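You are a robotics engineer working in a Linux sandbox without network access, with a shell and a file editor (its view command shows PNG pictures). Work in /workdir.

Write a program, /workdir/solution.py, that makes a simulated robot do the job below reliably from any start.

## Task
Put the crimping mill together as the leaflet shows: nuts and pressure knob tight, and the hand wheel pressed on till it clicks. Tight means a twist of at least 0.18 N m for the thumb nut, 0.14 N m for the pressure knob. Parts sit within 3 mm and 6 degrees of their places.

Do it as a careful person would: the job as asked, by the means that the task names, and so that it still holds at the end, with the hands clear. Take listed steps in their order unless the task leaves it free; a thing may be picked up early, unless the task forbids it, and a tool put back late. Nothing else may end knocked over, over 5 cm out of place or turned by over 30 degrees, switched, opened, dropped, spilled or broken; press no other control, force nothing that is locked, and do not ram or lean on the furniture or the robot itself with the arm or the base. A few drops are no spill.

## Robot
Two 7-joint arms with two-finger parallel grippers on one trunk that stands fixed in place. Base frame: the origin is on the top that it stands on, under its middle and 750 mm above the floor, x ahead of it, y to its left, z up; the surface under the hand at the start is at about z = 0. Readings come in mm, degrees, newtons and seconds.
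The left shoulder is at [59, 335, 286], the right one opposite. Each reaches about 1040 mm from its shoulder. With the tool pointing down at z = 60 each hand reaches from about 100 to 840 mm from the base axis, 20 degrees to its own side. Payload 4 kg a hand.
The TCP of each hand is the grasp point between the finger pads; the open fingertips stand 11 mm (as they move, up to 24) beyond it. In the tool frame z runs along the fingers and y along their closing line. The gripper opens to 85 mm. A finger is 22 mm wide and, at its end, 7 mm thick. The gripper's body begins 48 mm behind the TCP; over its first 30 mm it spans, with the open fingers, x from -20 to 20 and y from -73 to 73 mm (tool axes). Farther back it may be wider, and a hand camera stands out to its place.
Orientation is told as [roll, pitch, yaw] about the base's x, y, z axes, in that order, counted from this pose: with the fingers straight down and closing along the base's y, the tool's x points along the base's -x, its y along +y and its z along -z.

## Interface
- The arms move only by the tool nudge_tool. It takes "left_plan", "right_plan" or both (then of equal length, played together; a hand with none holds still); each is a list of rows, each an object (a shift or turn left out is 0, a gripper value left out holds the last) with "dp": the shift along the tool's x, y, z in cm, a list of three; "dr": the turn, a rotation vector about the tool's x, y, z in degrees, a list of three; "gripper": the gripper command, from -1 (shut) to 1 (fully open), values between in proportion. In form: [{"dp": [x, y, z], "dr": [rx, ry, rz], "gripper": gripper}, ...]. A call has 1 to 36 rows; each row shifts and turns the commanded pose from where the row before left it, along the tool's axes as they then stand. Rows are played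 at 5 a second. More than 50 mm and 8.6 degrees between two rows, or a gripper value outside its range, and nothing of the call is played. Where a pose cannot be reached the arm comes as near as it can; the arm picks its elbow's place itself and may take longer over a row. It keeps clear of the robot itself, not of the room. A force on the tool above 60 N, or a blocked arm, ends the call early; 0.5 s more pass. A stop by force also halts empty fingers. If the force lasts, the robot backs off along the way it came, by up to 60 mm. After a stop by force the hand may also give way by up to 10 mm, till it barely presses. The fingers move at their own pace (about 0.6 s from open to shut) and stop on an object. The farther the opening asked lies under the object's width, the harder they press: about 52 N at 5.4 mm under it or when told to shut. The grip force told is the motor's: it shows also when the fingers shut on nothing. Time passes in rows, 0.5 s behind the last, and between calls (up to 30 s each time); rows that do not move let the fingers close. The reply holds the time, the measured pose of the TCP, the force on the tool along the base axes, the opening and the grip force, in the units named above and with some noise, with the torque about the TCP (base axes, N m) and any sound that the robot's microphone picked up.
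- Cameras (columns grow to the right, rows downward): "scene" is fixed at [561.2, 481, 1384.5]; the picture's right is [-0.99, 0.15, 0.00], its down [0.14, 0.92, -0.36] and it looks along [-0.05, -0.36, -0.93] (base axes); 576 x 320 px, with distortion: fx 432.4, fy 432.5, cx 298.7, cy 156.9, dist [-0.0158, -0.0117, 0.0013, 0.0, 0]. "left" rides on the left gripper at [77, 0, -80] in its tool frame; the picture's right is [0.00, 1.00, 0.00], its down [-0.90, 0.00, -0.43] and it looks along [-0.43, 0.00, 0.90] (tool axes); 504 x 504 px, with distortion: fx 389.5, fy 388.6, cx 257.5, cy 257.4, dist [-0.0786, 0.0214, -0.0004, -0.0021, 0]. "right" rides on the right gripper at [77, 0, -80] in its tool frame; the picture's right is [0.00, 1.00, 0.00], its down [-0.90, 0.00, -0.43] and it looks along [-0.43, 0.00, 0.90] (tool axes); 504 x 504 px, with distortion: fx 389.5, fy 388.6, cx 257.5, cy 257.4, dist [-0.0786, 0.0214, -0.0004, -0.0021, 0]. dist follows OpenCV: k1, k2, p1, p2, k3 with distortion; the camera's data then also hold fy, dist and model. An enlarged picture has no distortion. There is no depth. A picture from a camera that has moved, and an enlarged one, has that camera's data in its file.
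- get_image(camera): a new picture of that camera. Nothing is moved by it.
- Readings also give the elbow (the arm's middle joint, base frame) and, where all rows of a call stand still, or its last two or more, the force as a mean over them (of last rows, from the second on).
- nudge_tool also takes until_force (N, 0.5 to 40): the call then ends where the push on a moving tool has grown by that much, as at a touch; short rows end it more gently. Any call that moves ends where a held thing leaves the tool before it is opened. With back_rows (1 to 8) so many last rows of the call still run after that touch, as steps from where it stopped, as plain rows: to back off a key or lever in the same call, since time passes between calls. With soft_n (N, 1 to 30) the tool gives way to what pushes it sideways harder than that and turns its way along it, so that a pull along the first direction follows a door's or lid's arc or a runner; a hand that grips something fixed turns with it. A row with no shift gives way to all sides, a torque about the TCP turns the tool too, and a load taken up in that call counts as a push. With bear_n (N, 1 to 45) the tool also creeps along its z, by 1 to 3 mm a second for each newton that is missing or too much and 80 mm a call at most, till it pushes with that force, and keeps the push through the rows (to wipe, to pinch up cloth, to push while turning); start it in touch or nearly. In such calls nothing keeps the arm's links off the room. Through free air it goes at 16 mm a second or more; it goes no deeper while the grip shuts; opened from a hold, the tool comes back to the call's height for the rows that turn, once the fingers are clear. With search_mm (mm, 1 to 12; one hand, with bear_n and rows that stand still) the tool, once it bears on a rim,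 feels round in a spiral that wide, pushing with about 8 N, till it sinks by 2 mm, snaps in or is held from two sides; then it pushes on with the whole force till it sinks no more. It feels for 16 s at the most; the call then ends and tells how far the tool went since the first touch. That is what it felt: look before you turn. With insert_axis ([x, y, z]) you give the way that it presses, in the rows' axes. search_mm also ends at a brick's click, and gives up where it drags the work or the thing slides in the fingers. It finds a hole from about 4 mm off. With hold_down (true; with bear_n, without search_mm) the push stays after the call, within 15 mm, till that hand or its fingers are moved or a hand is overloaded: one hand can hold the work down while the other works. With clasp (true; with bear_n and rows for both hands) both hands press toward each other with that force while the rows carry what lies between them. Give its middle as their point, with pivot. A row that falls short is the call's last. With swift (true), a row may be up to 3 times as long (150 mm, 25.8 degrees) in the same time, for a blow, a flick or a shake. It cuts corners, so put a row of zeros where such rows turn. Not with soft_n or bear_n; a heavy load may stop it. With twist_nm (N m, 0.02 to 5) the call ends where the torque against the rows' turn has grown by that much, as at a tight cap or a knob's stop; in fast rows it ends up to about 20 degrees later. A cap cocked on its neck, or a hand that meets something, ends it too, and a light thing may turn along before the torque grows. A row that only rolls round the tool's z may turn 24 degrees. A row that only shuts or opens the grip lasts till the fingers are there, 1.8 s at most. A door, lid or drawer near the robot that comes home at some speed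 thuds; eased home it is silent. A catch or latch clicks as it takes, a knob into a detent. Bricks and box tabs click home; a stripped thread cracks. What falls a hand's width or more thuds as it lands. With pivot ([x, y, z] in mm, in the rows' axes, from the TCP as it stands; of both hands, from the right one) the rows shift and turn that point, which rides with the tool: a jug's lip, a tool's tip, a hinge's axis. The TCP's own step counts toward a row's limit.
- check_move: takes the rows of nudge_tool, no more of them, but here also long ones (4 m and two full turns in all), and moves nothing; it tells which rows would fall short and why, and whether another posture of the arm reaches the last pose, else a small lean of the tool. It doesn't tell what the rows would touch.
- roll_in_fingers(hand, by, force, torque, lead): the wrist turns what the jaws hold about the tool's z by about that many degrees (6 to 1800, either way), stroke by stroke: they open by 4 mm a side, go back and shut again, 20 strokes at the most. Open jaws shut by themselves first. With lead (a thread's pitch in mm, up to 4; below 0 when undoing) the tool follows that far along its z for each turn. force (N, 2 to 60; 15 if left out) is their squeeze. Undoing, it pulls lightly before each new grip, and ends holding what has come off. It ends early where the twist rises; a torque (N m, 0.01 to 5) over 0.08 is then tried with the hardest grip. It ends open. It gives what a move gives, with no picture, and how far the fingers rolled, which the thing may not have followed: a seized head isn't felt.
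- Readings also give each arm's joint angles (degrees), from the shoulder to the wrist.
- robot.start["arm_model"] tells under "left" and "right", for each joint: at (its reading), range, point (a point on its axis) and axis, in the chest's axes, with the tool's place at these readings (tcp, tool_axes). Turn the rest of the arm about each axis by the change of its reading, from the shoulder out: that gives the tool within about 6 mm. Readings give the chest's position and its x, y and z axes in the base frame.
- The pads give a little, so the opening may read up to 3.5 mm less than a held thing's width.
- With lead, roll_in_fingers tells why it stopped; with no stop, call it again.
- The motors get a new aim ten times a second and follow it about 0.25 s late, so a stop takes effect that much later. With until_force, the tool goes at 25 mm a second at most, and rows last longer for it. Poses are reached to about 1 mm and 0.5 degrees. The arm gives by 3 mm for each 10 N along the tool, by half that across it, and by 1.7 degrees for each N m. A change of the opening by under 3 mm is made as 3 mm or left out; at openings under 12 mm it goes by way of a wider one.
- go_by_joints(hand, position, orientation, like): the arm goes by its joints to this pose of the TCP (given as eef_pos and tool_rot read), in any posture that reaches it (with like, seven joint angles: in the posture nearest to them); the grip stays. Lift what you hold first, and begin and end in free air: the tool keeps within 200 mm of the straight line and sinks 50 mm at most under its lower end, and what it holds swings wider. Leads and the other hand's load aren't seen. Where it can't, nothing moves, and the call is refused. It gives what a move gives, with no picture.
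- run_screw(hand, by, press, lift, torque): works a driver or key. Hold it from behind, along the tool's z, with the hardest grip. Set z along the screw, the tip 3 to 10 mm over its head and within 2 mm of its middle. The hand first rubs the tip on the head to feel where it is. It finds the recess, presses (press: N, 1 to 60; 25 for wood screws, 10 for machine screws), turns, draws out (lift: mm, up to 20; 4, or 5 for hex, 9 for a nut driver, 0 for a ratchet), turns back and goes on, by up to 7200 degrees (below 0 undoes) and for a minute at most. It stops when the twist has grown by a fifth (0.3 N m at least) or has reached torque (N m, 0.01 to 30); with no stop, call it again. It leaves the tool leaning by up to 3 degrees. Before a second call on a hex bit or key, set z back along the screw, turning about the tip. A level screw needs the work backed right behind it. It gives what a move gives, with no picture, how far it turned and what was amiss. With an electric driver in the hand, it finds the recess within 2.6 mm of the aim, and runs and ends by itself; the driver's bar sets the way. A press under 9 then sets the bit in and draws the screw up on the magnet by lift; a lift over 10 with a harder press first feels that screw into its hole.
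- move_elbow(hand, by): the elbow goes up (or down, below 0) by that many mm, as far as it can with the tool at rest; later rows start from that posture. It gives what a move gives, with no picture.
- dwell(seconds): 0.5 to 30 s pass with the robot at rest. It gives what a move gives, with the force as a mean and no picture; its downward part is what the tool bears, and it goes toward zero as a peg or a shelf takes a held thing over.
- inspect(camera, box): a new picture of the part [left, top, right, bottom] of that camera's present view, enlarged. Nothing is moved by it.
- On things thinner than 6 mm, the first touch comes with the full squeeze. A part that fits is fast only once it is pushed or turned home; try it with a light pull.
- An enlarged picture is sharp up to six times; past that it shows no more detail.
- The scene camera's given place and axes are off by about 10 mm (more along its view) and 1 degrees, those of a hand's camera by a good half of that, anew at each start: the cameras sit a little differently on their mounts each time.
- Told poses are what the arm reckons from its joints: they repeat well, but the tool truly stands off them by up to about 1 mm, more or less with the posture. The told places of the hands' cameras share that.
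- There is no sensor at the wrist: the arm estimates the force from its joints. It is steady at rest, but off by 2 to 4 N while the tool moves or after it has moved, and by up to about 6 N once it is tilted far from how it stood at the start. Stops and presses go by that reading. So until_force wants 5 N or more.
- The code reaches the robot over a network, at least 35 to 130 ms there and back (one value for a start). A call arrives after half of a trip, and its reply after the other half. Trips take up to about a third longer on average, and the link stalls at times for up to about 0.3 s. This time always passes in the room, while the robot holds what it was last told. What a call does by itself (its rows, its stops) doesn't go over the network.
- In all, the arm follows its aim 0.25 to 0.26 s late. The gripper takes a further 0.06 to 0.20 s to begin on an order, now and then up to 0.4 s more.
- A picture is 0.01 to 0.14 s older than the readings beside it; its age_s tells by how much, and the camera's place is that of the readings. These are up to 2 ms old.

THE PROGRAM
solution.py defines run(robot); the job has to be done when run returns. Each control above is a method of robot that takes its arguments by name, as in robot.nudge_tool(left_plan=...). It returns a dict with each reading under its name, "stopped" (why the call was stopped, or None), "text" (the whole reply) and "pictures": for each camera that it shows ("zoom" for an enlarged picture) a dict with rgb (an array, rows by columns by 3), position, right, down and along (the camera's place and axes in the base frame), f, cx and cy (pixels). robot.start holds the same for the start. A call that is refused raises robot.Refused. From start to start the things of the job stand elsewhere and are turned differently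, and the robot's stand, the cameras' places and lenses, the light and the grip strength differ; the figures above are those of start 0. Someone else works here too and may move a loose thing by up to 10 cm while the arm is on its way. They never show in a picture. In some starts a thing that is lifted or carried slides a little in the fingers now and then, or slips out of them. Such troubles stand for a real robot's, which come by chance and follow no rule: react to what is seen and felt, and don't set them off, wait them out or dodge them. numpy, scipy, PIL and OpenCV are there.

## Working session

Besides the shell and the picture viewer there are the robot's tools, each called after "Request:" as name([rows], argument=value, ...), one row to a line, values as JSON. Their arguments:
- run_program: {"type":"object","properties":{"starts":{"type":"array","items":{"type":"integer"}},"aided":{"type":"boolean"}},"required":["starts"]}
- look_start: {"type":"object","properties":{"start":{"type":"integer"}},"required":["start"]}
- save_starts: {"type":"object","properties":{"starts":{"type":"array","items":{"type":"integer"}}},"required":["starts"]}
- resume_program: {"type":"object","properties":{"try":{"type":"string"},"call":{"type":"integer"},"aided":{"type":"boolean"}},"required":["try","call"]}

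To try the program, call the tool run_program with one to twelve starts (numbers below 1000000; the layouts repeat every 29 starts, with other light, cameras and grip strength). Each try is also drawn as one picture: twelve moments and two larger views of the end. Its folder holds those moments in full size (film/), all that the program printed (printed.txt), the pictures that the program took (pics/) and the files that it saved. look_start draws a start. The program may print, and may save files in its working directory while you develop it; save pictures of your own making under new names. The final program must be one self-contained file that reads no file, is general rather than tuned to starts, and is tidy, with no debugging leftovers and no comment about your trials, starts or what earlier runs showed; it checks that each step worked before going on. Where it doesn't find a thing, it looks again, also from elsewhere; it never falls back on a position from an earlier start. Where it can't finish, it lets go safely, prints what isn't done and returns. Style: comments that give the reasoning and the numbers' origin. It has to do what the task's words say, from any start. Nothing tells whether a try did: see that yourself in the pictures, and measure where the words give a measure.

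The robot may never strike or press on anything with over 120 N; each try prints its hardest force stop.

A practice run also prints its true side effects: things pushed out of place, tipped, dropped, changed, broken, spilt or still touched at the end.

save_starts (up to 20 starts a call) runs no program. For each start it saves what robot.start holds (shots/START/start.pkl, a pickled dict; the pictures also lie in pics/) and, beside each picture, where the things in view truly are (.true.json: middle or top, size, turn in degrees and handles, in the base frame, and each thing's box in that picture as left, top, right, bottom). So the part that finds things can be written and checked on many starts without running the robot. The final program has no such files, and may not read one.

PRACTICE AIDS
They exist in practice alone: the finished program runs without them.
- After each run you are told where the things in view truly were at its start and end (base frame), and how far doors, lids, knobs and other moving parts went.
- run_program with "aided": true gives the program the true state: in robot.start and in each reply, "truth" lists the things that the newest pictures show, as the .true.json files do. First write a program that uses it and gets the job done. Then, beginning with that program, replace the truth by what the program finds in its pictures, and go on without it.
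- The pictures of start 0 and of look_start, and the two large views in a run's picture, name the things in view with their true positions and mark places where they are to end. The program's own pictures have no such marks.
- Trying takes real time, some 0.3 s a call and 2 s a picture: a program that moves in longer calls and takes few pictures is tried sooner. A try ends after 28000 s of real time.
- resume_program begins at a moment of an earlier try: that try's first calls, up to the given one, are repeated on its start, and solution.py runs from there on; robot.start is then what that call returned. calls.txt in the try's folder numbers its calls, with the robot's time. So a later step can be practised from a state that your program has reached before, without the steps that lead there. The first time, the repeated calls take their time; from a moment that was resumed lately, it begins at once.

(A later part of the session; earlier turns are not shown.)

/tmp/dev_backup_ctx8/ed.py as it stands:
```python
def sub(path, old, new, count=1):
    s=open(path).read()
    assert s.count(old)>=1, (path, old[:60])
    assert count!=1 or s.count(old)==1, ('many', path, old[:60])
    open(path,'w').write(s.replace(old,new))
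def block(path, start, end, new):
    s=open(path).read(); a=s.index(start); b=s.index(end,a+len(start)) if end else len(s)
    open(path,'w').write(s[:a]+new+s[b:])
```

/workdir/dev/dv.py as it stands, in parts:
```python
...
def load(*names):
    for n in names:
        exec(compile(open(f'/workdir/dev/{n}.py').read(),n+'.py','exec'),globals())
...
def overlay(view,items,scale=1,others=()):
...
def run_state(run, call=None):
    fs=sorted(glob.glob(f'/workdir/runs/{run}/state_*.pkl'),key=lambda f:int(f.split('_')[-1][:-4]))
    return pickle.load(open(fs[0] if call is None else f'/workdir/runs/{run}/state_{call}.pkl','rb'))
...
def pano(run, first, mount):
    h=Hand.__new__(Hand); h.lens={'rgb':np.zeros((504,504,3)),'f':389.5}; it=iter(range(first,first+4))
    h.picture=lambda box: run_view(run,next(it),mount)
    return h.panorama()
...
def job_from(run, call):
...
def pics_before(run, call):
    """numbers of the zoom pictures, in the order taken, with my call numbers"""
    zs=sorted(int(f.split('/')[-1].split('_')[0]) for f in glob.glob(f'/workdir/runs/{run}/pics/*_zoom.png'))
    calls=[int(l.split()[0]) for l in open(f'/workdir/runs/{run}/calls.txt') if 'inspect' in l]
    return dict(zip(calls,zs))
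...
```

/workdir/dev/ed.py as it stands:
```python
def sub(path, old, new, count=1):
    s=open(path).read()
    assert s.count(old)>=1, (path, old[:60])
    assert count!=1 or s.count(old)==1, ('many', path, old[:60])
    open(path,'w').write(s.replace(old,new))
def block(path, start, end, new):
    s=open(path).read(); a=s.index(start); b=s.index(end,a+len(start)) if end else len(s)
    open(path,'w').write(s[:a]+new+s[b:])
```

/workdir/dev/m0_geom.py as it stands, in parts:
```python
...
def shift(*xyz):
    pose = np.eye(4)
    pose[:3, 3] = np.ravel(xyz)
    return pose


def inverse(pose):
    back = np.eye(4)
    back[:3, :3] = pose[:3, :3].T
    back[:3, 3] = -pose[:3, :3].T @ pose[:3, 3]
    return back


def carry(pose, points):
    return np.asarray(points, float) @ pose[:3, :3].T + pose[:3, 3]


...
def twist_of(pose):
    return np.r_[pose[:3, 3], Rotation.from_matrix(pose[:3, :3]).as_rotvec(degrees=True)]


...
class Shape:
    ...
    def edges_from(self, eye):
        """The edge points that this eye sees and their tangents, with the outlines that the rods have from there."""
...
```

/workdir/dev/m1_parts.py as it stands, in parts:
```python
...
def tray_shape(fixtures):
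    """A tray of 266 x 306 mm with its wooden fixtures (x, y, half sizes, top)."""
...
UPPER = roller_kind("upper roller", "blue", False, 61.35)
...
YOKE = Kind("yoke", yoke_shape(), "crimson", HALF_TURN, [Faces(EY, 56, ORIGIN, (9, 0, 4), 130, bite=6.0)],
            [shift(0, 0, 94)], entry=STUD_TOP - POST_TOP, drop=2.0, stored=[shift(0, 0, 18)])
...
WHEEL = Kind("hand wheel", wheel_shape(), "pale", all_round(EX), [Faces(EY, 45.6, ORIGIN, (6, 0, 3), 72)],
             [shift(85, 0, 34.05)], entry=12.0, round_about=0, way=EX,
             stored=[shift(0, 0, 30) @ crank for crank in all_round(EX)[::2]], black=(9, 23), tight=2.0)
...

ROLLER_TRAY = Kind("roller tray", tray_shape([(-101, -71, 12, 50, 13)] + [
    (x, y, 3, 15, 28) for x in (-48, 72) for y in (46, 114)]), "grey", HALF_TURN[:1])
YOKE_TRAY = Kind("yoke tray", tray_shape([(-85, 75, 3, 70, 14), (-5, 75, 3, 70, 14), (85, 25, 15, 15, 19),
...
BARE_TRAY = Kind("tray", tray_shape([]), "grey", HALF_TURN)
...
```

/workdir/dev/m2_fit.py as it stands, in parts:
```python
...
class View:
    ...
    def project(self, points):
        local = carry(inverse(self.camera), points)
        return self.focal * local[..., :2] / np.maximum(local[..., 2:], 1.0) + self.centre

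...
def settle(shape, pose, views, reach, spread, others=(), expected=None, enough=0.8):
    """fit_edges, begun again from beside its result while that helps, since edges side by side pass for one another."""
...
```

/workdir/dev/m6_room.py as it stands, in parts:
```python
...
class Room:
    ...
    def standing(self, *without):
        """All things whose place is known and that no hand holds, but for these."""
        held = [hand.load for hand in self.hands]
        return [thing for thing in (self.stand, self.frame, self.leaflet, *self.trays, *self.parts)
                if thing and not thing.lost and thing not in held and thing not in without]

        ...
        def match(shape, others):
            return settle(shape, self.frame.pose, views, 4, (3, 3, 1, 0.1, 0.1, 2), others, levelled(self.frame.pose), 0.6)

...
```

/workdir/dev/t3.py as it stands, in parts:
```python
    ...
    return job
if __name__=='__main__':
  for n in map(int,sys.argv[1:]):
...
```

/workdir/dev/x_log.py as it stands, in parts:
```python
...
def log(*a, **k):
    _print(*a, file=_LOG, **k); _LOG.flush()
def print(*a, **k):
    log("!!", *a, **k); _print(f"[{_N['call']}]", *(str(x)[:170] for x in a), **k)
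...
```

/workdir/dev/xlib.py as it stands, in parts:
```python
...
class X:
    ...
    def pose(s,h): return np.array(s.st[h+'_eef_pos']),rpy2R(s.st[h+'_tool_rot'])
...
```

View /workdir/runs/032_start133/film.png

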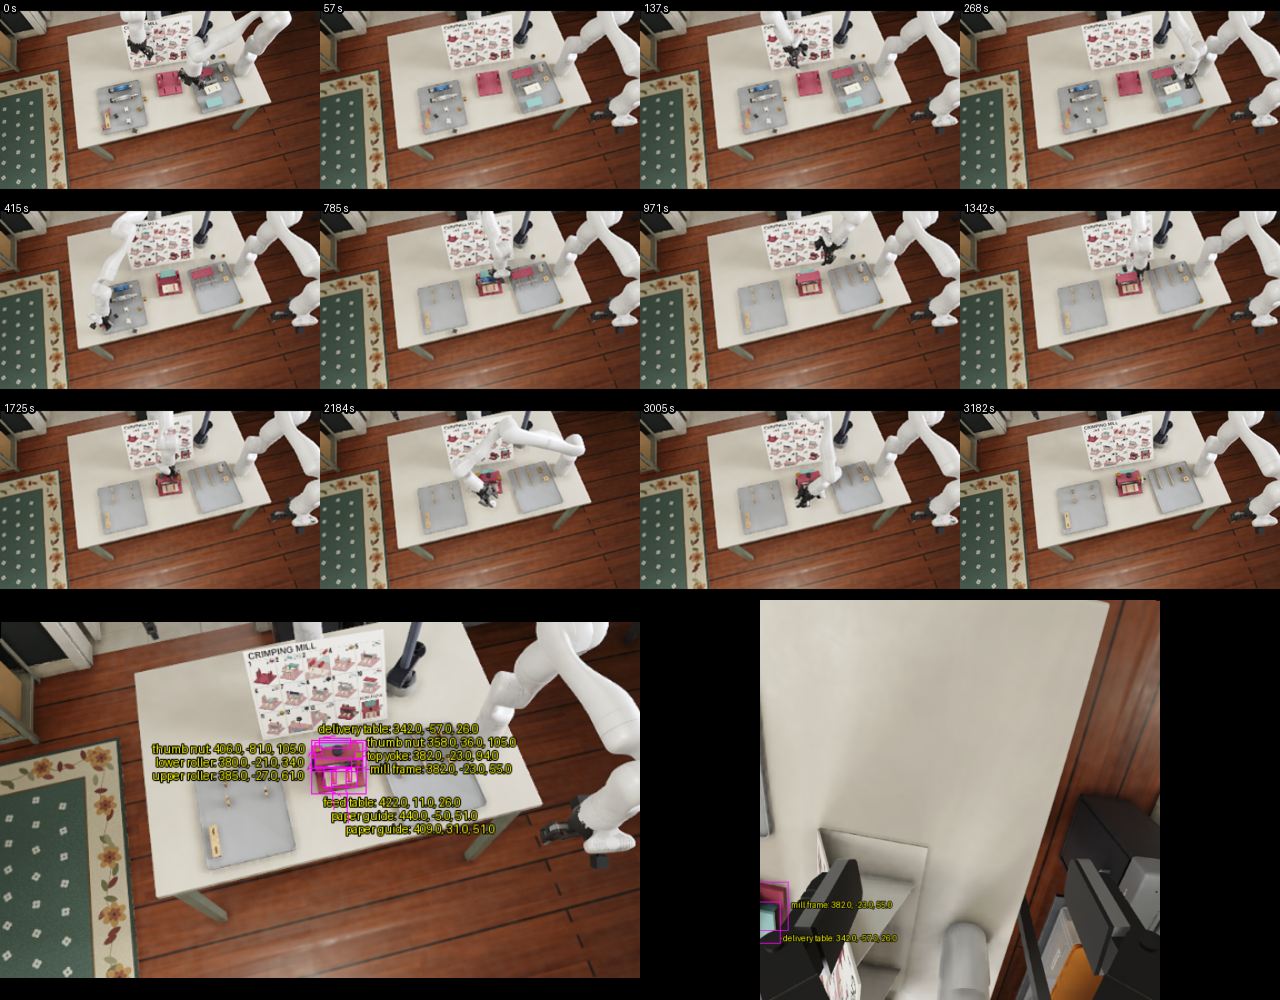

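```bash
cd /workdir/runs/032_start130; grep -n '^!!' log.txt | cut -c1-150; awk '/== low bearing/{f=1} /== lower roller/{f=0} f' log.txt | grep -vE '^   (frame True)' | grep -vE "read .* merit 0\.[0-4]" | grep -vE '^      #.*(move_e|n=1 )' | grep -E "^[^ ]|^   [a-z]|until_force" | sed -e 's/real=[0-9.]* //' -e 's/ M=[^]]*]//' | cut -c1-230 | head -50; ls *.jpg | tr '\n' ' ' | cut -c1-1500
```

```text
102:!! Trying again: the fingers shut to 0.0 mm on the feed table, which is 50 mm wide.
114:!! Trying again: the feed table isn't seen where it lay.
306:!! Trying again: the fingers met something on their way down to the low bearing.
322:!! Trying again: the fingers met something on their way down to the low bearing.
343:!! Trying again: the fingers met something on their way down to the low bearing.
405:!! Trying again: the lower roller isn't seen where it lay.
835:!! missing [] 2019.7 4527
== low bearing at call 268 t 532.6 real 2108 cpu 284
   read low bearing merit 0.91 at [ 653.3 -387.9   11.3] tilt 0 moved [-0.23  1.33  0.11 -0.04  0.41 -0.77]
   plan low bearing  right cost 1.9 drop 10.2 tilt 0 lean 0 hold 0.62 w 18.8
      #276 t=549.7 nudge_ r n=10 {'until_force': 8} p=[654.2, -387.6, 35.5] r=[-0.1, -0.1, 161.2] F=[-0.9, -1.1, 0.1] w=27.6 g=0.2  j=[2, 55, 15, 72, -15, 55, -3]
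   load firm 0.93 n 304 slid 0.93  moved [-0.09  0.32 -0.13 -0.23  0.04 -0.08]
   load firm 0.91 n 310 slid 0.91  moved [-0.01 -0.   -0.01  0.03  0.02 -0.01]
      #285 t=563.1 nudge_ r n=18 {'until_force': 8} p=[562.6, -252.4, 61.7] r=[-0.2, -0.2, -128.7] F=[-1.1, -3.9, 0.4] w=18.8 g=39.0  j=[8, 43, -1, 92, 1, 45, 42]
   inserted [-0.03 -0.1   9.4   0.07 -0.05 -0.22]
   seat low bearing off [ 0.38 -0.2   0.18 -0.11  0.02  0.66] 56 [(0.74, 384, 28.3), (0.74, 384, 28.3), (0.74, 384, 28.3)]
== low bearing at call 293 t 571.5 real 2157 cpu 291
   read low bearing merit 0.74 at [ 699.1 -532.3    5.2] tilt 0 moved [ 1.32 -0.2  -0.59 -0.41  0.13  0.2 ]
   plan low bearing PARK 0[ 625.   -300.      6.15] right cost 5.4 drop 0.0 tilt 10 lean 10 hold 0.91 w 28
      #300 t=591.6 nudge_ r n=10 {'until_force': 8} p=[696.7, -531.5, 36.0] r=[-0.1, 10.2, 172.5] F=[-1.1, -2.0, 2.1] w=36.9 g=0.1 ["stopped in row 8 (right hand): the force on the tool changed by as much as was asked; the command
!! Trying again: the fingers met something on their way down to the low bearing.
== low bearing at call 305 t 599.8 real 2187 cpu 300
   read low bearing merit 0.87 at [ 699.6 -532.6    6.4] tilt 0 moved [-0.44  0.24  0.16 -0.06 -0.09 -0.05]
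   plan low bearing PARK 0[595.   -95.     6.15] right cost 8.9 drop 0.0 tilt 5 lean 5 hold 0.97 w 28
      #314 t=625.3 nudge_ r n=10 {'until_force': 8} p=[698.9, -531.9, 35.3] r=[-0.1, 5.0, 172.2] F=[-0.9, -0.8, 1.2] w=37.6 g=0.1 ["stopped in row 8 (right hand): the force on the tool changed by as much as was asked; the commande
!! Trying again: the fingers met something on their way down to the low bearing.
== low bearing at call 323 t 640.2 real 2228 cpu 308
   read low bearing merit 0.92 at [ 699.4 -532.3    6. ] tilt 0 moved [ 0.17 -0.22 -0.39 -0.05 -0.25  0.02]
   plan low bearing PARK 0[ 415.   -115.      6.15] right cost 11.8 drop 0.0 tilt 5 lean 5 hold 0.98 w 28
      #333 t=667.7 nudge_ r n=10 {'until_force': 8} p=[698.3, -531.9, 35.2] r=[0.2, 4.8, 172.3] F=[-0.1, -1.7, 0.9] w=36.9 g=0.1 ["stopped in row 9 (right hand): the force on the tool changed by as much as was asked; the commanded
!! Trying again: the fingers met something on their way down to the low bearing.
== low bearing at call 342 t 682.7 real 2272 cpu 317
   read low bearing merit 0.68 at [ 699.5 -532.2    7.5] tilt 0 moved [-0.03 -0.08  1.32  0.16  0.17  0.02]
   plan low bearing PARK 0[595.   -95.     6.15] right cost 13.2 drop 0.0 tilt 15 lean 15 hold 0.85 w 28
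      #349 t=707.1 nudge_ r n=10 {'until_force': 8} p=[698.4, -530.9, 30.3] r=[-0.1, -15.0, -7.5] F=[1.7, -1.3, 2.8] w=37.6 g=0.0  j=[-17, 55, 4, 74, -10, 37, -161]
   load firm 0.95 n 317 slid 0.95  moved [ 0.57  0.4   1.07  0.11 -0.1   0.03]
      #357 t=730.3 nudge_ r n=9 {'until_force': 6} p=[595.0, -92.5, 29.4] r=[0.2, -15.0, -59.9] F=[-1.4, 0.0, 3.4] w=27.9 g=38.8 
   read low bearing merit 0.78 at [596.1 -94.7   6.7] tilt 0 moved [ 0.26 -0.47  0.28 -0.03  0.07  0.05]
   plan low bearing  left cost 0.7 drop 0.0 tilt 5 lean 5 hold 0.98 w 18.8
      #369 t=758.1 nudge_ l n=10 {'until_force': 8} p=[595.3, -95.3, 26.6] r=[0.1, 5.1, -149.8] F=[1.2, 0.0, 1.5] w=27.6 g=0.1  j=[41, 66, 1, 47, 4, 65, -72]
   load firm 0.92 n 286 slid 0.92  moved [-0.1   0.32 -0.24  0.09 -0.09  0.01]
   load firm 0.86 n 305 slid 0.86  moved [ 0.02  0.05  0.    0.07 -0.07 -0.1 ]
      #378 t=771.2 nudge_ l n=20 {'until_force': 8} p=[466.9, -178.1, 48.7] r=[0.2, 5.2, -128.7] F=[-3.3, -0.7, 3.6] w=18.8 g=38.3  j=[55, 62, 4, 53, 1, 67, -105]
   inserted [-0.13 -0.4  -0.16 -0.01  0.08 -0.3 ]
   seat low bearing off [-0.24 -0.41  0.14 -0.11  0.02 -0.37] 56 [(0.79, 386, 28.3), (0.79, 386, 28.3), (0.79, 386, 28.3)]
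s0027_leaf.jpg s0037_leaf.jpg s0077_tray.jpg s0091_tray.jpg s0097_examfeedtable.jpg s0114_examfeedtable.jpg s0138_examfeedtable.jpg s0148_load.jpg s0151_load.jpg s0157_seatfeedtable.jpg s0161_examdeliverytable.jpg s0171_load.jpg s0174_load.jpg s0180_seatdeliverytable.jpg s0187_exampaperguide.jpg s0197_load.jpg s0200_load.jpg s0206_seatpaperguide.jpg s0211_exampaperguide.jpg s0219_load.jpg s0230_exampaperguide.jpg s0239_load.jpg s0249_exampaperguide.jpg s0259_load.jpg s0262_load.jpg s0268_seatpaperguide.jpg s0273_examlowbearing.jpg s0281_load.jpg s0284_load.jpg s0293_seatlowbearing.jpg s0297_examlowbearing.jpg s0311_examlowbearing.jpg s0330_examlowbearing.jpg s0346_examlowbearing.jpg s0356_load.jpg s0366_examlowbearing.jpg s0374_load.jpg s0377_load.jpg s0388_seatlowbearing.jpg s0395_examlowerroller.jpg s0413_examlowerroller.jpg s0423_load.jpg s0426_load.jpg s0435_seatlowerroller.jpg s0439_exammiddlebearing.jpg s0447_load.jpg s0450_load.jpg s0460_seatmiddlebearing.jpg s0466_exammiddlebearing.jpg s0474_load.jpg s0477_load.jpg s0483_seatmiddlebearing.jpg s0487_examupperroller.jpg s0497_load.jpg s0500_load.jpg s0510_seatupperroller.jpg s0514_examtopbearing.jpg s0522_load.jpg s0525_load.jpg s0531_seattopbearing.jpg s0537_examtopbearing.jpg s0545_load.jpg s0548_load.jpg s0556_seattopbearing.jpg s0561_exampressurebar.jpg s0569_load.jpg s0572_load.jpg s0581_seatpressurebar.jpg s0585_examyoke.jpg s0593_load.jpg s0596_load.jpg s0602_seatyoke.jpg s0686_examthumbnut.jpg s0695_load.jpg s06
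```

```bash
cd /workdir/runs/032_start125; sed -n 220,245p log.txt | sed -e 's/real=[0-9.]* //' -e 's/ M=[^]]*]//' | cut -c1-250; echo; cd ../032_start121; grep -n '^!!' log.txt | cut -c1-150; n=$(grep -n "isn't seen in its seat" log.txt | head -1 | cut -d: -f1); sed -n $((n-16)),$((n+22))p log.txt | grep -vE '^      #.*(move_e|n=1 )'| sed -e 's/real=[0-9.]* //' -e 's/ M=[^]]*]//' | cut -c1-200 | grep -E "^[^ ]|^   [a-z]|until_force"
```

```text
   seat low bearing off [0.   0.32 0.14 0.1  0.06 0.23] 56 [(0.74, 436, 28.5), (0.74, 416, 28.6), (0.74, 416, 28.6)]
== low bearing at call 206 t 410.6 real 1970 cpu 242
      #207 t=415.9 nudge_ r n=8  p=[630.2, -437.1, 76.0] r=[-0.1, 5.1, 106.1] F=[0.7, 0.1, 0.5] w=85.1 g=0.1 
      #209 t=417.8 nudge_ r n=3  p=[646.9, -494.4, 71.4] r=[-0.1, 5.0, 106.1] F=[0.8, 1.4, -0.4] w=85.1 g=0.1 
   read low bearing merit 0.79 at [ 648.1 -494.5   11. ] tilt 0 moved [ 1.08  0.11 -1.02  0.33  0.38 -0.35]
   plan low bearing  right cost 0.5 drop 0.9 tilt 5 lean 5 hold 1.00 w 18.8
      #211 t=422.0 nudge_ r n=1  p=[646.9, -494.4, 71.9] r=[-0.2, 5.1, 106.1] F=[0.9, 1.6, 0.1] w=27.5 g=0.1 
      #212 t=423.3 nudge_ r n=2  p=[647.9, -494.0, 60.8] r=[0.1, 4.8, 106.1] F=[0.8, 0.5, -0.2] w=27.5 g=0.1 
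      #213 t=426.3 nudge_ r n=10 {'until_force': 8} p=[647.9, -493.6, 29.4] r=[0.1, 4.7, 105.7] F=[-0.4, 1.0, 1.4] w=27.5 g=0.1 ["stopped in row 10 (right hand): the force on the tool changed by as much as was asked; the commanded pose now lies on th
      #214 t=427.7 nudge_ r n=3  p=[647.6, -493.9, 60.7] r=[0.1, 4.8, 105.6] F=[0.1, 1.7, -1.5] w=27.5 g=0.0 
!! Trying again: the fingers met something on their way down to the low bearing.
      #215 t=428.8 nudge_ l n=1  p=[420.7, 595.1, 366.5] r=[0.1, 0.0, -144.3] F=[0.0, -0.8, -0.3] w=85.1 g=0.1 
      #216 t=430.4 nudge_ r n=1  p=[647.7, -493.9, 60.5] r=[0.1, 4.8, 105.6] F=[0.3, 1.6, -1.7] w=85.1 g=0.1 
      #217 t=434.9 nudge_ r n=17  p=[447.7, -123.8, 311.4] r=[2.7, 30.0, 140.7] F=[0.8, 0.9, -0.1] w=85.1 g=0.0  j=[57, 17, 12, 93, 28, 72, -95]
      #218 t=436.1 move_e r n=0 {'by': 300} p=[448.0, -124.0, 311.0] r=[2.7, 30.0, 140.7] F=[0.8, 1.0, 0.0] w=85.1 g=0.1 ['right hand out of reach, approached as far as the arm can: row 1']
      #219 t=437.3 nudge_ r n=2  p=[450.3, -122.4, 310.2] r=[2.8, 30.0, 140.7] F=[0.8, 1.2, 0.0] w=85.1 g=0.0 
   frame True sup 0.83 n 465 moved [-0.01  0.53 -0.04 -0.05  0.01  0.19]
== low bearing at call 220 t 437.3 real 2000 cpu 244
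      #221 t=443.3 nudge_ r n=22  p=[661.6, -542.1, 80.4] r=[-0.2, 4.7, -78.7] F=[0.1, -0.2, -0.7] w=85.1 g=0.1  j=[-34, 64, -37, 52, 30, 75, 107]
      #222 t=445.2 move_e r n=0 {'by': 300} p=[661.3, -542.1, 80.2] r=[-0.2, 4.7, -78.8] F=[1.0, -0.2, -0.9] w=85.1 g=0.0 ['right hand out of reach, approached as far as the arm can: row 1']
      #223 t=446.5 nudge_ r n=2  p=[664.4, -554.9, 75.8] r=[-0.1, 5.3, -74.4] F=[0.4, -0.7, -1.7] w=85.1 g=0.1 
      #224 t=448.2 move_e r n=0 {'by': 300} p=[664.5, -554.6, 76.2] r=[-0.1, 5.3, -74.4] F=[0.9, -0.7, -1.2] w=85.1 g=0.1 ['right hand out of reach, approached as far as the arm can: row 1']
      #226 t=450.1 nudge_ r n=3  p=[649.1, -496.5, 72.3] r=[-0.1, 5.4, -73.9] F=[1.2, 0.3, -0.9] w=85.1 g=0.0 
   read low bearing merit 0.87 at [ 647.9 -495.1   11.2] tilt 0 moved [-0.34 -0.56 -0.04 -0.26 -0.15  0.2 ]
   plan low bearing  right cost 2.1 drop 0.9 tilt 5 lean 5 hold 1.00 w 18.8
      #228 t=453.4 nudge_ r n=1  p=[649.1, -496.7, 72.0] r=[-0.1, 5.4, -73.9] F=[1.3, 0.5, -0.7] w=27.5 g=0.0 

195:!! Trying again: the paper guide isn't seen where it lay.
303:!! Trying again: the low bearing isn't seen in its seat.
399:!! Trying again: the middle bearing isn't seen where it lay.
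552:!! Trying again: the yoke has left the fingers.
762:!! missing [] 1851.3 4292
   load firm 0.89 n 275 slid 0.89  moved [ 0.01 -0.05 -0.01 -0.08  0.01 -0.07]
   frame True sup 0.85 n 453 moved [-0.11  0.25 -0.13  0.05 -0.01  0.04]
      #280 t=583.6 nudge_ r n=20 {'until_force': 8} p=[511.9, -39.0, 48.2] r=[-0.1, -4.2, 130.4] F=[-2.4, -1.5, 2.5] w=18.8 g=40.1  j=[44, 49, 23, 86, -28, 52, -59]
   inserted [ 0.03  0.05  0.63 -0.04  0.08 -0.06]
   frame True sup 0.89 n 485 moved [-0.2  -0.11  0.2  -0.06  0.01 -0.01]
   frame True sup 0.72 n 826 moved [ 1.    0.01  0.36 -0.06  0.03  0.01]
   frame True sup 0.83 n 880 moved [-0.93 -0.48 -0.12 -0.07  0.04 -0.18]
   seat low bearing off [ 0.15  0.19  0.44  0.03 -0.11  0.14] 84 [(0.56, 646, 28.6), (0.56, 644, 28.6), (0.56, 644, 28.6)]
!! Trying again: the low bearing isn't seen in its seat.
   frame True sup 0.84 n 424 moved [-2.11  0.87  0.13  0.12  0.03  0.19]
== low bearing at call 300 t 640.0 real 2236 cpu 290
   frame True sup 0.82 n 378 moved [ 2.61 -0.78  0.05 -0.05 -0.   -0.02]
   seat low bearing off [ 0.27  0.32  0.18  0.63 -1.17  0.01] 28 [(0.99, 234, 28.5), (0.98, 234, 30.6), (0.98, 234, 30.5)]
== low bearing at call 305 t 651.7 real 2246 cpu 291
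   read low bearing merit 0.91 at [ 634.5 -253.9   11.2] tilt 0 moved [ 0.04  0.31  0.62 -0.1   0.16 -0.52]
   plan low bearing  right cost 0.7 drop 13.7 tilt 0 lean 0 hold 0.95 w 18.8
      #312 t=665.3 nudge_ r n=10 {'until_force': 8} p=[634.0, -254.1, 31.7] r=[0.0, 0.1, 178.1] F=[-1.1, -0.8, 1.3] w=27.6 g=0.0  j=[0, 54, -14, 76, 15, 52, -20]
```

```bash
cd /workdir/runs/032_start130; python3 -c "
import cv2,numpy as np
a=cv2.imread('s0311_examlowbearing.jpg'); b=cv2.imread('../032_start125/s0210_examlowbearing.jpg')
cv2.imwrite('/tmp/v.png',cv2.resize(np.vstack([a,b]),None,fx=.8,fy=.8))"; grep -E '#(30[0-4]|31[4-6]|34[7-9]|35[0-1]) ' log.txt | cut -c1-420
```

```text
      #300 t=591.6 real=2.0 nudge_ r n=10 {'until_force': 8} p=[696.7, -531.5, 36.0] r=[-0.1, 10.2, 172.5] F=[-1.1, -2.0, 2.1] M=[0.27, 0.04, 0.13] w=36.9 g=0.1 ["stopped in row 8 (right hand): the force on the tool changed by as much as was asked; the commanded pose now lies on the row's line, as far along as t"] j=[-12, 57, 15, 67, -20, 48, 23]
      #301 t=593.0 real=1.4 nudge_ r n=3  p=[697.0, -532.1, 61.4] r=[-0.1, 10.2, 172.5] F=[-0.4, -2.8, -1.1] M=[0.15, 0.05, 0.13] w=36.9 g=0.1 
      #302 t=594.0 real=0.8 nudge_ l n=1  p=[419.7, 594.5, 365.4] r=[-0.1, -0.1, -144.0] F=[1.5, 0.5, 1.4] M=[0.16, 0.07, -0.07] w=85.1 g=0.1 
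      #303 t=595.4 real=1.0 nudge_ r n=1  p=[696.9, -532.1, 61.5] r=[-0.1, 10.2, 172.5] F=[-0.3, -2.8, -1.1] M=[0.15, 0.05, 0.13] w=85.1 g=0.0 
      #304 t=599.8 real=2.9 nudge_ r n=16  p=[457.4, -214.7, 312.1] r=[0.0, 30.0, 179.9] F=[0.4, 0.0, -0.2] M=[-0.06, 0.07, 0.07] w=84.7 g=0.0  j=[43, -3, 17, 117, 21, 41, -39]
      #314 t=625.3 real=2.1 nudge_ r n=10 {'until_force': 8} p=[698.9, -531.9, 35.3] r=[-0.1, 5.0, 172.2] F=[-0.9, -0.8, 1.2] M=[-0.01, -0.03, 0.2] w=37.6 g=0.1 ["stopped in row 8 (right hand): the force on the tool changed by as much as was asked; the commanded pose now lies on the row's line, as far along as t"] j=[-17, 61, 3, 58, -4, 57, 13]
      #315 t=626.6 real=1.3 nudge_ r n=3  p=[698.6, -532.0, 60.9] r=[-0.2, 5.0, 172.2] F=[-2.7, 0.0, 0.4] M=[-0.03, -0.17, 0.0] w=37.6 g=0.0 
      #316 t=627.5 real=0.8 nudge_ l n=1  p=[419.7, 594.5, 365.4] r=[-0.1, -0.1, -144.0] F=[0.9, 0.3, 1.1] M=[0.2, -0.01, -0.07] w=85.1 g=0.1 
      #347 t=703.1 real=5.2 nudge_ r n=1  p=[696.3, -531.8, 71.6] r=[0.5, -14.7, -7.7] F=[-0.5, -0.8, -1.3] M=[0.1, -0.09, 0.37] w=37.6 g=0.1 
      #348 t=704.3 real=0.9 nudge_ r n=2  p=[696.4, -530.9, 63.0] r=[0.1, -14.8, -7.7] F=[0.1, -1.5, -0.7] M=[0.04, 0.11, 0.24] w=37.6 g=0.0 
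      #349 t=707.1 real=2.3 nudge_ r n=10 {'until_force': 8} p=[698.4, -530.9, 30.3] r=[-0.1, -15.0, -7.5] F=[1.7, -1.3, 2.8] M=[-0.01, -0.17, 0.3] w=37.6 g=0.0  j=[-17, 55, 4, 74, -10, 37, -161]
      #350 t=708.4 real=1.9 nudge_ r n=1  p=[697.5, -532.0, 29.5] r=[-0.1, -15.1, -7.5] F=[1.3, -1.3, 3.4] M=[0.0, -0.17, 0.08] w=27.9 g=39.0 
      #351 t=710.5 real=2.7 nudge_ r n=7  p=[696.4, -531.0, 68.1] r=[-0.1, -15.0, -7.5] F=[-0.7, -0.7, -1.1] M=[0.02, 0.11, 0.2] w=27.9 g=39.4 
```

View /tmp/v.png

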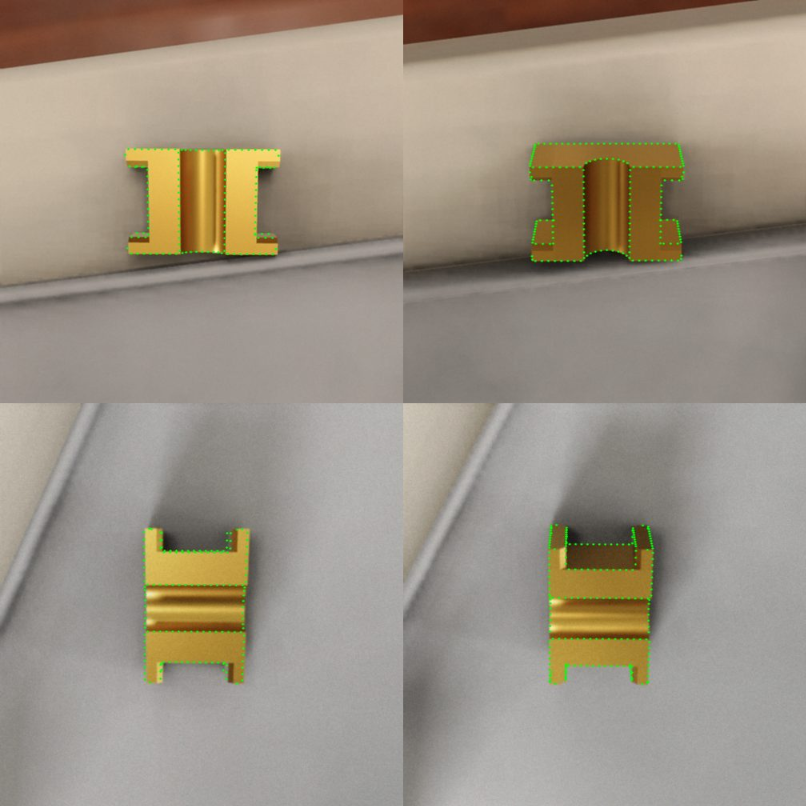

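```bash
cd /workdir/dev; export OMP_NUM_THREADS=1; grep -h "recognise tray" ../runs/032_start125/log.txt; for s in 120 121 122 124 125 130 133; do echo -n "$s: "; grep -h "recognise tray" ../runs/032_start$s/log.txt | awk '{printf "%s ", $3}'; echo; done; cat > t5.py <<'E'
from dv import *
for s in (120,121,122,124,125,130,133):
    st=run_state(f'032_start{s}')
    print(s, [(t[0],twist_of(t[1])[[0,1,2,5]]) for t in st['trays']], twist_of(st['frame'][1])[[0,1,5]], len(st['parts']))
E
python3 t5.py; ls ../runs/032_start125/*tray*
```

```text
   recognise tray 0.76 [567.63 146.71  -0.22]
   recognise tray 0.92 [548.96 153.06  -0.09]
   recognise tray 0.83 [ 526.24 -458.82    1.36]
   recognise tray 0.81 [ 532.24 -458.89   -1.39]
120: 0.92 0.91 0.98 0.93 
121: 0.99 0.97 0.95 0.92 
122: 0.93 0.95 0.93 0.93 
124: 0.94 0.94 0.99 0.94 
125: 0.76 0.92 0.83 0.81 
130: 0.88 0.99 0.97 0.85 
133: 0.84 0.81 0.87 0.86 
120 [('yoke tray', array([251.68, 164.15,  -0.69, 131.12])), ('roller tray', array([ 663.03, -262.1 ,    0.91,  134.95]))] [433.84 -93.26 -43.9 ] 18
121 [('yoke tray', array([549.13, 283.62,   0.02,  92.44])), ('roller tray', array([ 528.66, -345.85,    1.02,   93.17]))] [558.62   1.2   40.31] 18
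122 [('yoke tray', array([534.85,  88.55,  -0.82,  87.41])), ('roller tray', array([ 527.65, -478.65,   -1.37,   92.92]))] [ 583.47 -204.2    52.04] 18
124 [('yoke tray', array([535.28, 291.09,   0.57,  92.92])), ('roller tray', array([ 512.29, -301.25,   -0.34,   87.36]))] [511.45  20.67  33.9 ] 18
125 [('yoke tray', array([548.96, 153.06,  -0.09,  91.71])), ('roller tray', array([ 534.06, -458.27,   -5.25,   77.9 ]))] [ 486.31 -170.82  105.41] 18
130 [('yoke tray', array([552.25, 147.8 ,   0.44,  89.37])), ('roller tray', array([ 528.72, -505.05,   -0.39,   89.8 ]))] [ 514.67 -215.05  141.66] 17
133 [('yoke tray', array([250.49, 235.63,  -0.41, 137.44])), ('roller tray', array([ 658.91, -194.33,   -0.47,  134.99]))] [381.42 -22.83 130.62] 17
../runs/032_start125/s0067_tray.jpg
../runs/032_start125/s0081_tray.jpg
```

View /workdir/runs/032_start125/s0081_tray.jpg

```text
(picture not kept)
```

```bash
cd /workdir/dev; grep -n -A6 "^def levelled" m0_geom.py; grep -E "mount|#(6[6-9]|7[0-9]|8[01]) " ../runs/032_start125/log.txt | cut -c1-150; python3 -c "
from dv import *
print({k:v for k,v in pics_before('032_start125',0).items() if 55<k<85})"
```

```text
101:def levelled(pose):
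102-    return upright(pose[:3, 1], EZ, pose[:3, 3])
103-
104-
105-def information_about(axes, spread):
106-    """A spread (mm, degrees) that holds in these axes, given in a part's own, as an information matrix for the part."""
107-    back = axes[:3, :3].T
   mount right [-5.04 -4.6  -4.49  0.18 -0.04 -0.17] frame [ 485.91 -170.71   -0.03    0.      0.    105.57]
   mount right [-4.84 -4.7  -4.33  0.16 -0.07 -0.04] frame [ 486.21 -170.51   -0.03    0.      0.    105.46]
   mount left [ 6.03 -4.05 -3.64 -0.01 -0.55 -0.64] frame [ 486.31 -170.82   -0.18    0.      0.    105.41]
      #68 t=169.0 real=21.3 nudge_ l n=13  p=[420.0, 594.8, 365.6] r=[0.0, 0.1, -144.1] F=[1.7, -1.7, 0.2] M=[0.25, 0.07, 0.04] w=85.1 g=0.1  j=[-3, 2
      #69 t=170.4 real=1.2 move_e l n=0 {'by': 300} p=[420.1, 594.9, 365.7] r=[0.0, 0.1, -144.1] F=[1.4, -1.0, 0.1] M=[0.09, 0.03, 0.04] w=85.1 g=0.0 
      #70 t=172.6 real=1.7 nudge_ r n=7  p=[460.4, -422.4, 311.1] r=[2.5, 30.0, 140.6] F=[0.8, 0.4, 0.3] M=[-0.1, -0.03, -0.14] w=85.1 g=0.0 
      #72 t=174.1 real=1.0 nudge_ r n=2  p=[490.6, -410.9, 311.8] r=[2.6, 29.9, 140.6] F=[1.0, -1.2, -0.2] M=[-0.05, 0.06, -0.01] w=85.1 g=0.0 
      #77 t=176.8 real=1.5 nudge_ r n=6  p=[498.7, -549.3, 303.2] r=[-13.0, 7.4, 119.2] F=[-0.2, -0.4, 0.4] M=[-0.04, 0.04, 0.0] w=85.1 g=0.0 
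{57: 71, 59: 73, 60: 74, 61: 75, 62: 76, 64: 78, 65: 79, 66: 80, 67: 81, 71: 86, 73: 88, 74: 89, 75: 90, 76: 91, 78: 93, 79: 94, 80: 95, 81: 96}
```

```bash
cd /workdir/dev; export OMP_NUM_THREADS=1; python3 - <<'E'
import json,glob
f=glob.glob('/workdir/shots/9/pics/*scene.true.json')+glob.glob('/workdir/shots/9/*scene.true.json')
j=json.load(open(f[0])); print([ (t.get('name')) for t in (j if isinstance(j,list) else j.get('things',j))])
E
cat > t5.py <<'E'
from dv import *
import os,re
for s in (120,121,122,124,125,130,133):
    run=f'032_start{s}'; job=job_from(run,None); pb=pics_before(run,0)
    calls=sorted(int(os.path.basename(f)[1:5]) for f in glob.glob(f'/workdir/runs/{run}/*_tray.jpg'))
    for tray,c in zip(job.trays,calls):
        ks=sorted(k for k in pb if k<=c)[-8:]
        side=[l for l in open(f'/workdir/runs/{run}/log.txt') if re.match(rf'      #{ks[4]-1} ',l)][0].split()[4]
        m=job.hands[side=='r'].mount
        views=[pano(run,pb[ks[0]],m),pano(run,pb[ks[4]],m)]
        others=[(t.kind.shape,t.pose) for t in job.standing(*job.trays)]
        st=tray.pose.copy(); st[2,3]=0
        out=[]
        for kind in (BARE_TRAY,tray.kind):
            t=time.time(); f=settle(kind.shape,st,views,8,(10,10,0.3,0.05,0.05,3),others,enough=1.0)
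            out.append(f"{f.support:.2f} {twist_of(inverse(st)@f.pose)[[0,1,2,5]]}")
        rel=[(t.kind.name[:5],carry(inverse(f.pose),t.middle)[:2].round(1)) for t in job.parts if t.kind in (UPPER,WHEEL,YOKE) and np.linalg.norm(t.middle-tray.middle)<200]
        print(s,tray.kind.name,round(tray.pose[2,3],1),out,rel,round(time.time()-t,1))
        if s in (125,130) and tray.kind is ROLLER_TRAY: cv2.imwrite(f'/tmp/tr{s}.jpg',overlay(views[0],[(tray.kind.shape,f.pose)],1,others)[:,:,::-1])
E
python3 t5.py; python3 -c "
import cv2,numpy as np
cv2.imwrite('/tmp/v.png',np.hstack([cv2.imread(f'/tmp/tr{s}.jpg')[100:950,100:950] for s in (125,130)]))"
```

```text
['mill frame', 'low bearing', 'low bearing', 'middle bearing', 'middle bearing', 'top bearing', 'top bearing', 'lower roller', 'upper roller', 'pressure bar', 'top yoke', 'feed table', 'delivery table', 'paper guide', 'paper guide', 'thumb nut']
120 yoke tray -0.7 ['0.85 [-0.01 -0.3  -0.26 -0.05]', '0.82 [-0.04 -0.19 -0.33 -0.02]'] [('yoke', array([-45.4, 105.3])), ('hand ', array([ 83.6, 100.8]))] 0.3
120 roller tray 0.9 ['0.85 [ 0.01 -2.58  0.61  0.08]', '0.84 [ 0.75 -1.57 -0.11  0.31]'] [('upper', array([ 12.1, 111.6]))] 0.3
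121 yoke tray 0.0 ['0.99 [-0.   -0.16  0.01  0.01]', '0.96 [ 0.   -0.06 -0.06  0.02]'] [('yoke', array([-45.2, 105.3])), ('hand ', array([ 82.7, 100.5]))] 0.3
121 roller tray 1.0 ['0.85 [ 0.08 -0.05  0.41  0.02]', '0.84 [ 1.26 -1.56 -0.37  0.1 ]'] [('upper', array([ 12.6, 111.8]))] 0.3
122 yoke tray -0.8 ['1.00 [-0.03 -0.27 -0.37  0.03]', '0.97 [ 0.02  0.03 -0.53  0.  ]'] [('yoke', array([-45., 105.])), ('hand ', array([ 83. , 100.3]))] 0.3
122 roller tray -1.4 ['0.97 [-0.11 -0.16 -0.47 -0.02]', '0.83 [-0.01 -0.12 -0.56  0.01]'] [('upper', array([ 13. , 111.7]))] 0.3
124 yoke tray 0.6 ['0.86 [-1.6  -1.16 -0.36 -0.02]', '0.84 [-1.54 -1.1  -0.39 -0.02]'] [('yoke', array([-44.7, 104.9])), ('hand ', array([ 83.1, 100.1]))] 0.3
124 roller tray -0.3 ['1.00 [-0.06 -5.02 -0.18  0.01]', '0.83 [ 0.09 -5.03 -0.22  0.06]'] [('upper', array([ 12.9, 111.5]))] 0.5
125 yoke tray -0.1 ['1.00 [ 0.   -0.03 -0.09  0.03]', '0.98 [-0.06  0.03 -0.19  0.06]'] [('yoke', array([-45.3, 105.1])), ('hand ', array([ 82.6, 100.1]))] 0.3
125 roller tray -5.3 ['0.84 [ 4.41  1.7  -0.09  0.03]', '0.82 [ 4.73  1.71 -0.1   0.03]'] [('upper', array([ 12.4, 111.2]))] 0.5
130 yoke tray 0.4 ['0.99 [0.08 0.05 0.11 0.01]', '0.97 [ 0.1   0.1  -0.03  0.02]'] [('yoke', array([-45.2, 105.1])), ('hand ', array([ 82.7, 100.2]))] 0.3
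130 roller tray -0.4 ['0.96 [-0.07 -5.27 -0.22  0.01]', '0.84 [ 0.   -5.28 -0.35  0.01]'] [('upper', array([ 12.5, 112. ]))] 0.5
133 yoke tray -0.4 ['0.98 [-0.06  0.   -0.25 -0.01]', '0.96 [-0.06  0.01 -0.29 -0.02]'] [('yoke', array([-45.1, 105. ])), ('hand ', array([ 82.8, 100.1]))] 0.3
133 roller tray -0.5 ['0.97 [-1.21 -3.67  0.45  0.07]', '0.88 [ 0.05 -5.04 -0.26  0.14]'] [('upper', array([ 12.5, 111.5]))] 0.5
```

```bash
cd /workdir/dev; export OMP_NUM_THREADS=1; cp -r /workdir/dev /tmp/dev_backup_ctx12
cat > _e.py <<'E'
from ed import *
sub('m1_parts.py','''tray_shape([(-101, -71, 12, 50, 13)] + [
    (x, y, 3, 15, 28) for x in (-48, 72) for y in (46, 114)])''','''tray_shape([(-101, -73, 12, 50, 13)] + [
    (x, y, 3, 15, 28) for x in (-47.5, 72.5) for y in (43.7, 111.7)])''')
E
python3 _e.py; python3 t5.py | grep roller; python3 -c "
import cv2,numpy as np
cv2.imwrite('/tmp/v.png',np.hstack([cv2.imread(f'/tmp/tr{s}.jpg')[100:950,100:950] for s in (125,130)]))"
```

```text
120 roller tray 0.9 ['0.85 [ 0.01 -2.58  0.61  0.08]', '0.84 [ 0.68 -1.56 -0.1   0.36]'] [('upper', array([ 12.3, 111.6]))] 0.3
121 roller tray 1.0 ['0.85 [ 0.08 -0.05  0.41  0.02]', '0.85 [ 1.29 -1.58 -0.37  0.09]'] [('upper', array([ 12.6, 111.9]))] 0.3
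122 roller tray -1.4 ['0.97 [-0.11 -0.16 -0.47 -0.02]', '0.82 [-0.02 -0.17 -0.55  0.02]'] [('upper', array([ 13.1, 111.7]))] 0.3
124 roller tray -0.3 ['1.00 [-0.06 -5.02 -0.18  0.01]', '0.83 [ 0.07 -5.02 -0.21  0.06]'] [('upper', array([ 12.9, 111.5]))] 0.6
125 roller tray -5.3 ['0.84 [ 4.41  1.7  -0.09  0.03]', '0.83 [ 4.67  1.7  -0.06  0.05]'] [('upper', array([ 12.5, 111.2]))] 0.6
130 roller tray -0.4 ['0.96 [-0.07 -5.27 -0.22  0.01]', '0.84 [ 0.04 -5.31 -0.37  0.  ]'] [('upper', array([ 12.5, 112. ]))] 0.6
133 roller tray -0.5 ['0.97 [-1.21 -3.67  0.45  0.07]', '0.89 [ 0.07 -5.06 -0.27  0.14]'] [('upper', array([ 12.5, 111.5]))] 0.5
```

View /tmp/v.png

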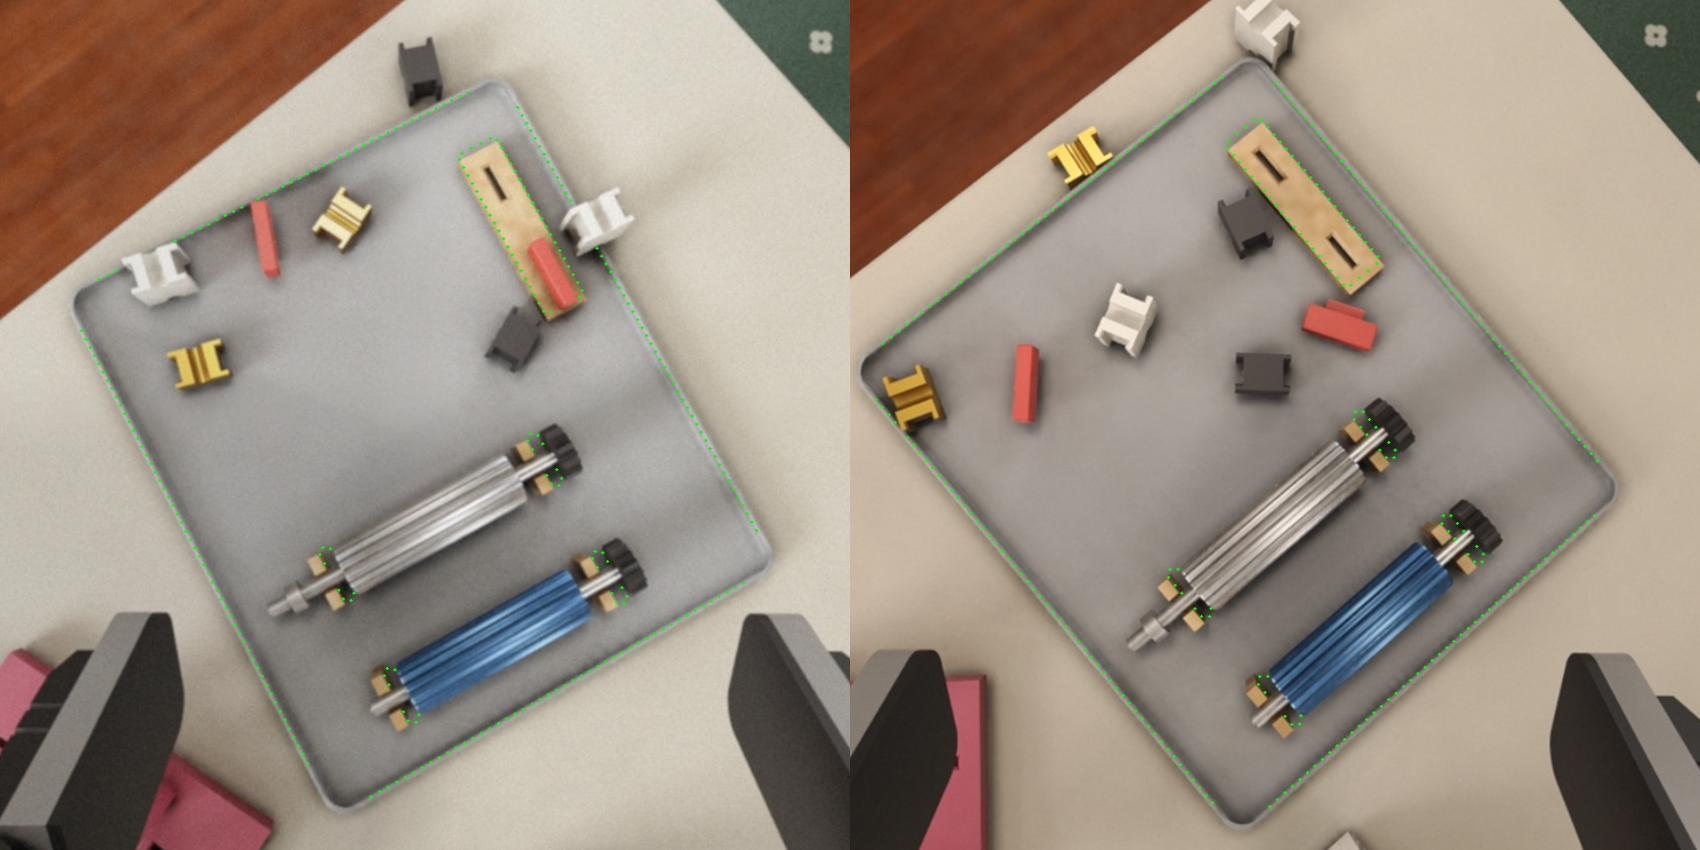

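```bash
cd /workdir/dev; export OMP_NUM_THREADS=1; cat > t6.py <<'E'
from dv import *
import os,re
def tray_views(s,i):
    run=f'032_start{s}'; job=job_from(run,None); pb=pics_before(run,0)
    c=sorted(int(os.path.basename(f)[1:5]) for f in glob.glob(f'/workdir/runs/{run}/*_tray.jpg'))[i]
    ks=sorted(k for k in pb if k<=c)[-8:]
    side=[l for l in open(f'/workdir/runs/{run}/log.txt') if re.match(rf'      #{ks[4]-1} ',l)][0].split()[4]
    m=job.hands[side=='r'].mount
    return job,job.trays[i],[pano(run,pb[ks[0]],m),pano(run,pb[ks[4]],m)]
if __name__=='__main__':
  for i in (0,1):
    acc=[]
    for s in (120,121,122,124,125,130,133):
        job,tray,views=tray_views(s,i)
        others=[(t.kind.shape,t.pose) for t in job.standing(*job.trays)]
        st=tray.pose.copy(); st[2,3]=0
        P=settle(tray.kind.shape,st,views,8,(10,10,0.3,0.05,0.05,3),others,enough=1.0).pose
        anchor=[t for t in job.parts if t.kind is (YOKE,UPPER)[i]][0]
        P=P@shift(*(carry(inverse(P),anchor.middle)[:2]-((-45.1,105.1),(12.6,111.7))[i]),0)
        y,x=np.mgrid[165:-165:-1/3,-145:145:1/3]
        z=np.full(x.shape,10.0)
        if i: z[(np.abs(x)<110)&(y>15)&(y<140)]=28; z[(x<-75)&(x>-120)&(y<0)&(y>-135)]=13
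        else: z[(np.abs(x)<115)&(y>-5)&(y<147)]=14; z[(x>55)&(x<115)&(y>-5)&(y<50)]=19; z[(x>45)&(x<115)&(y>60)&(y<140)]=16
        for v in views:
            acc.append(cv2.remap(v.rgb,v.project(carry(P,np.dstack([x,y,z]))).astype(np.float32),None,cv2.INTER_LINEAR))
    im=np.ascontiguousarray(np.median(acc,axis=0).astype(np.uint8))
    pts,_=tray.kind.shape.edges_from(np.array([0,0,5000.]))
    for p in pts: cv2.circle(im,(int((p[0]+145)*3),int((165-p[1])*3)),1,(0,255,0),-1)
    cv2.imwrite(f'/tmp/tr{i}.png',im[:,:,::-1])
  cv2.imwrite('/tmp/v.png',np.hstack([cv2.imread(f'/tmp/tr{i}.png') for i in (0,1)]))
E
python3 t6.py
```

```text
(no output)
```

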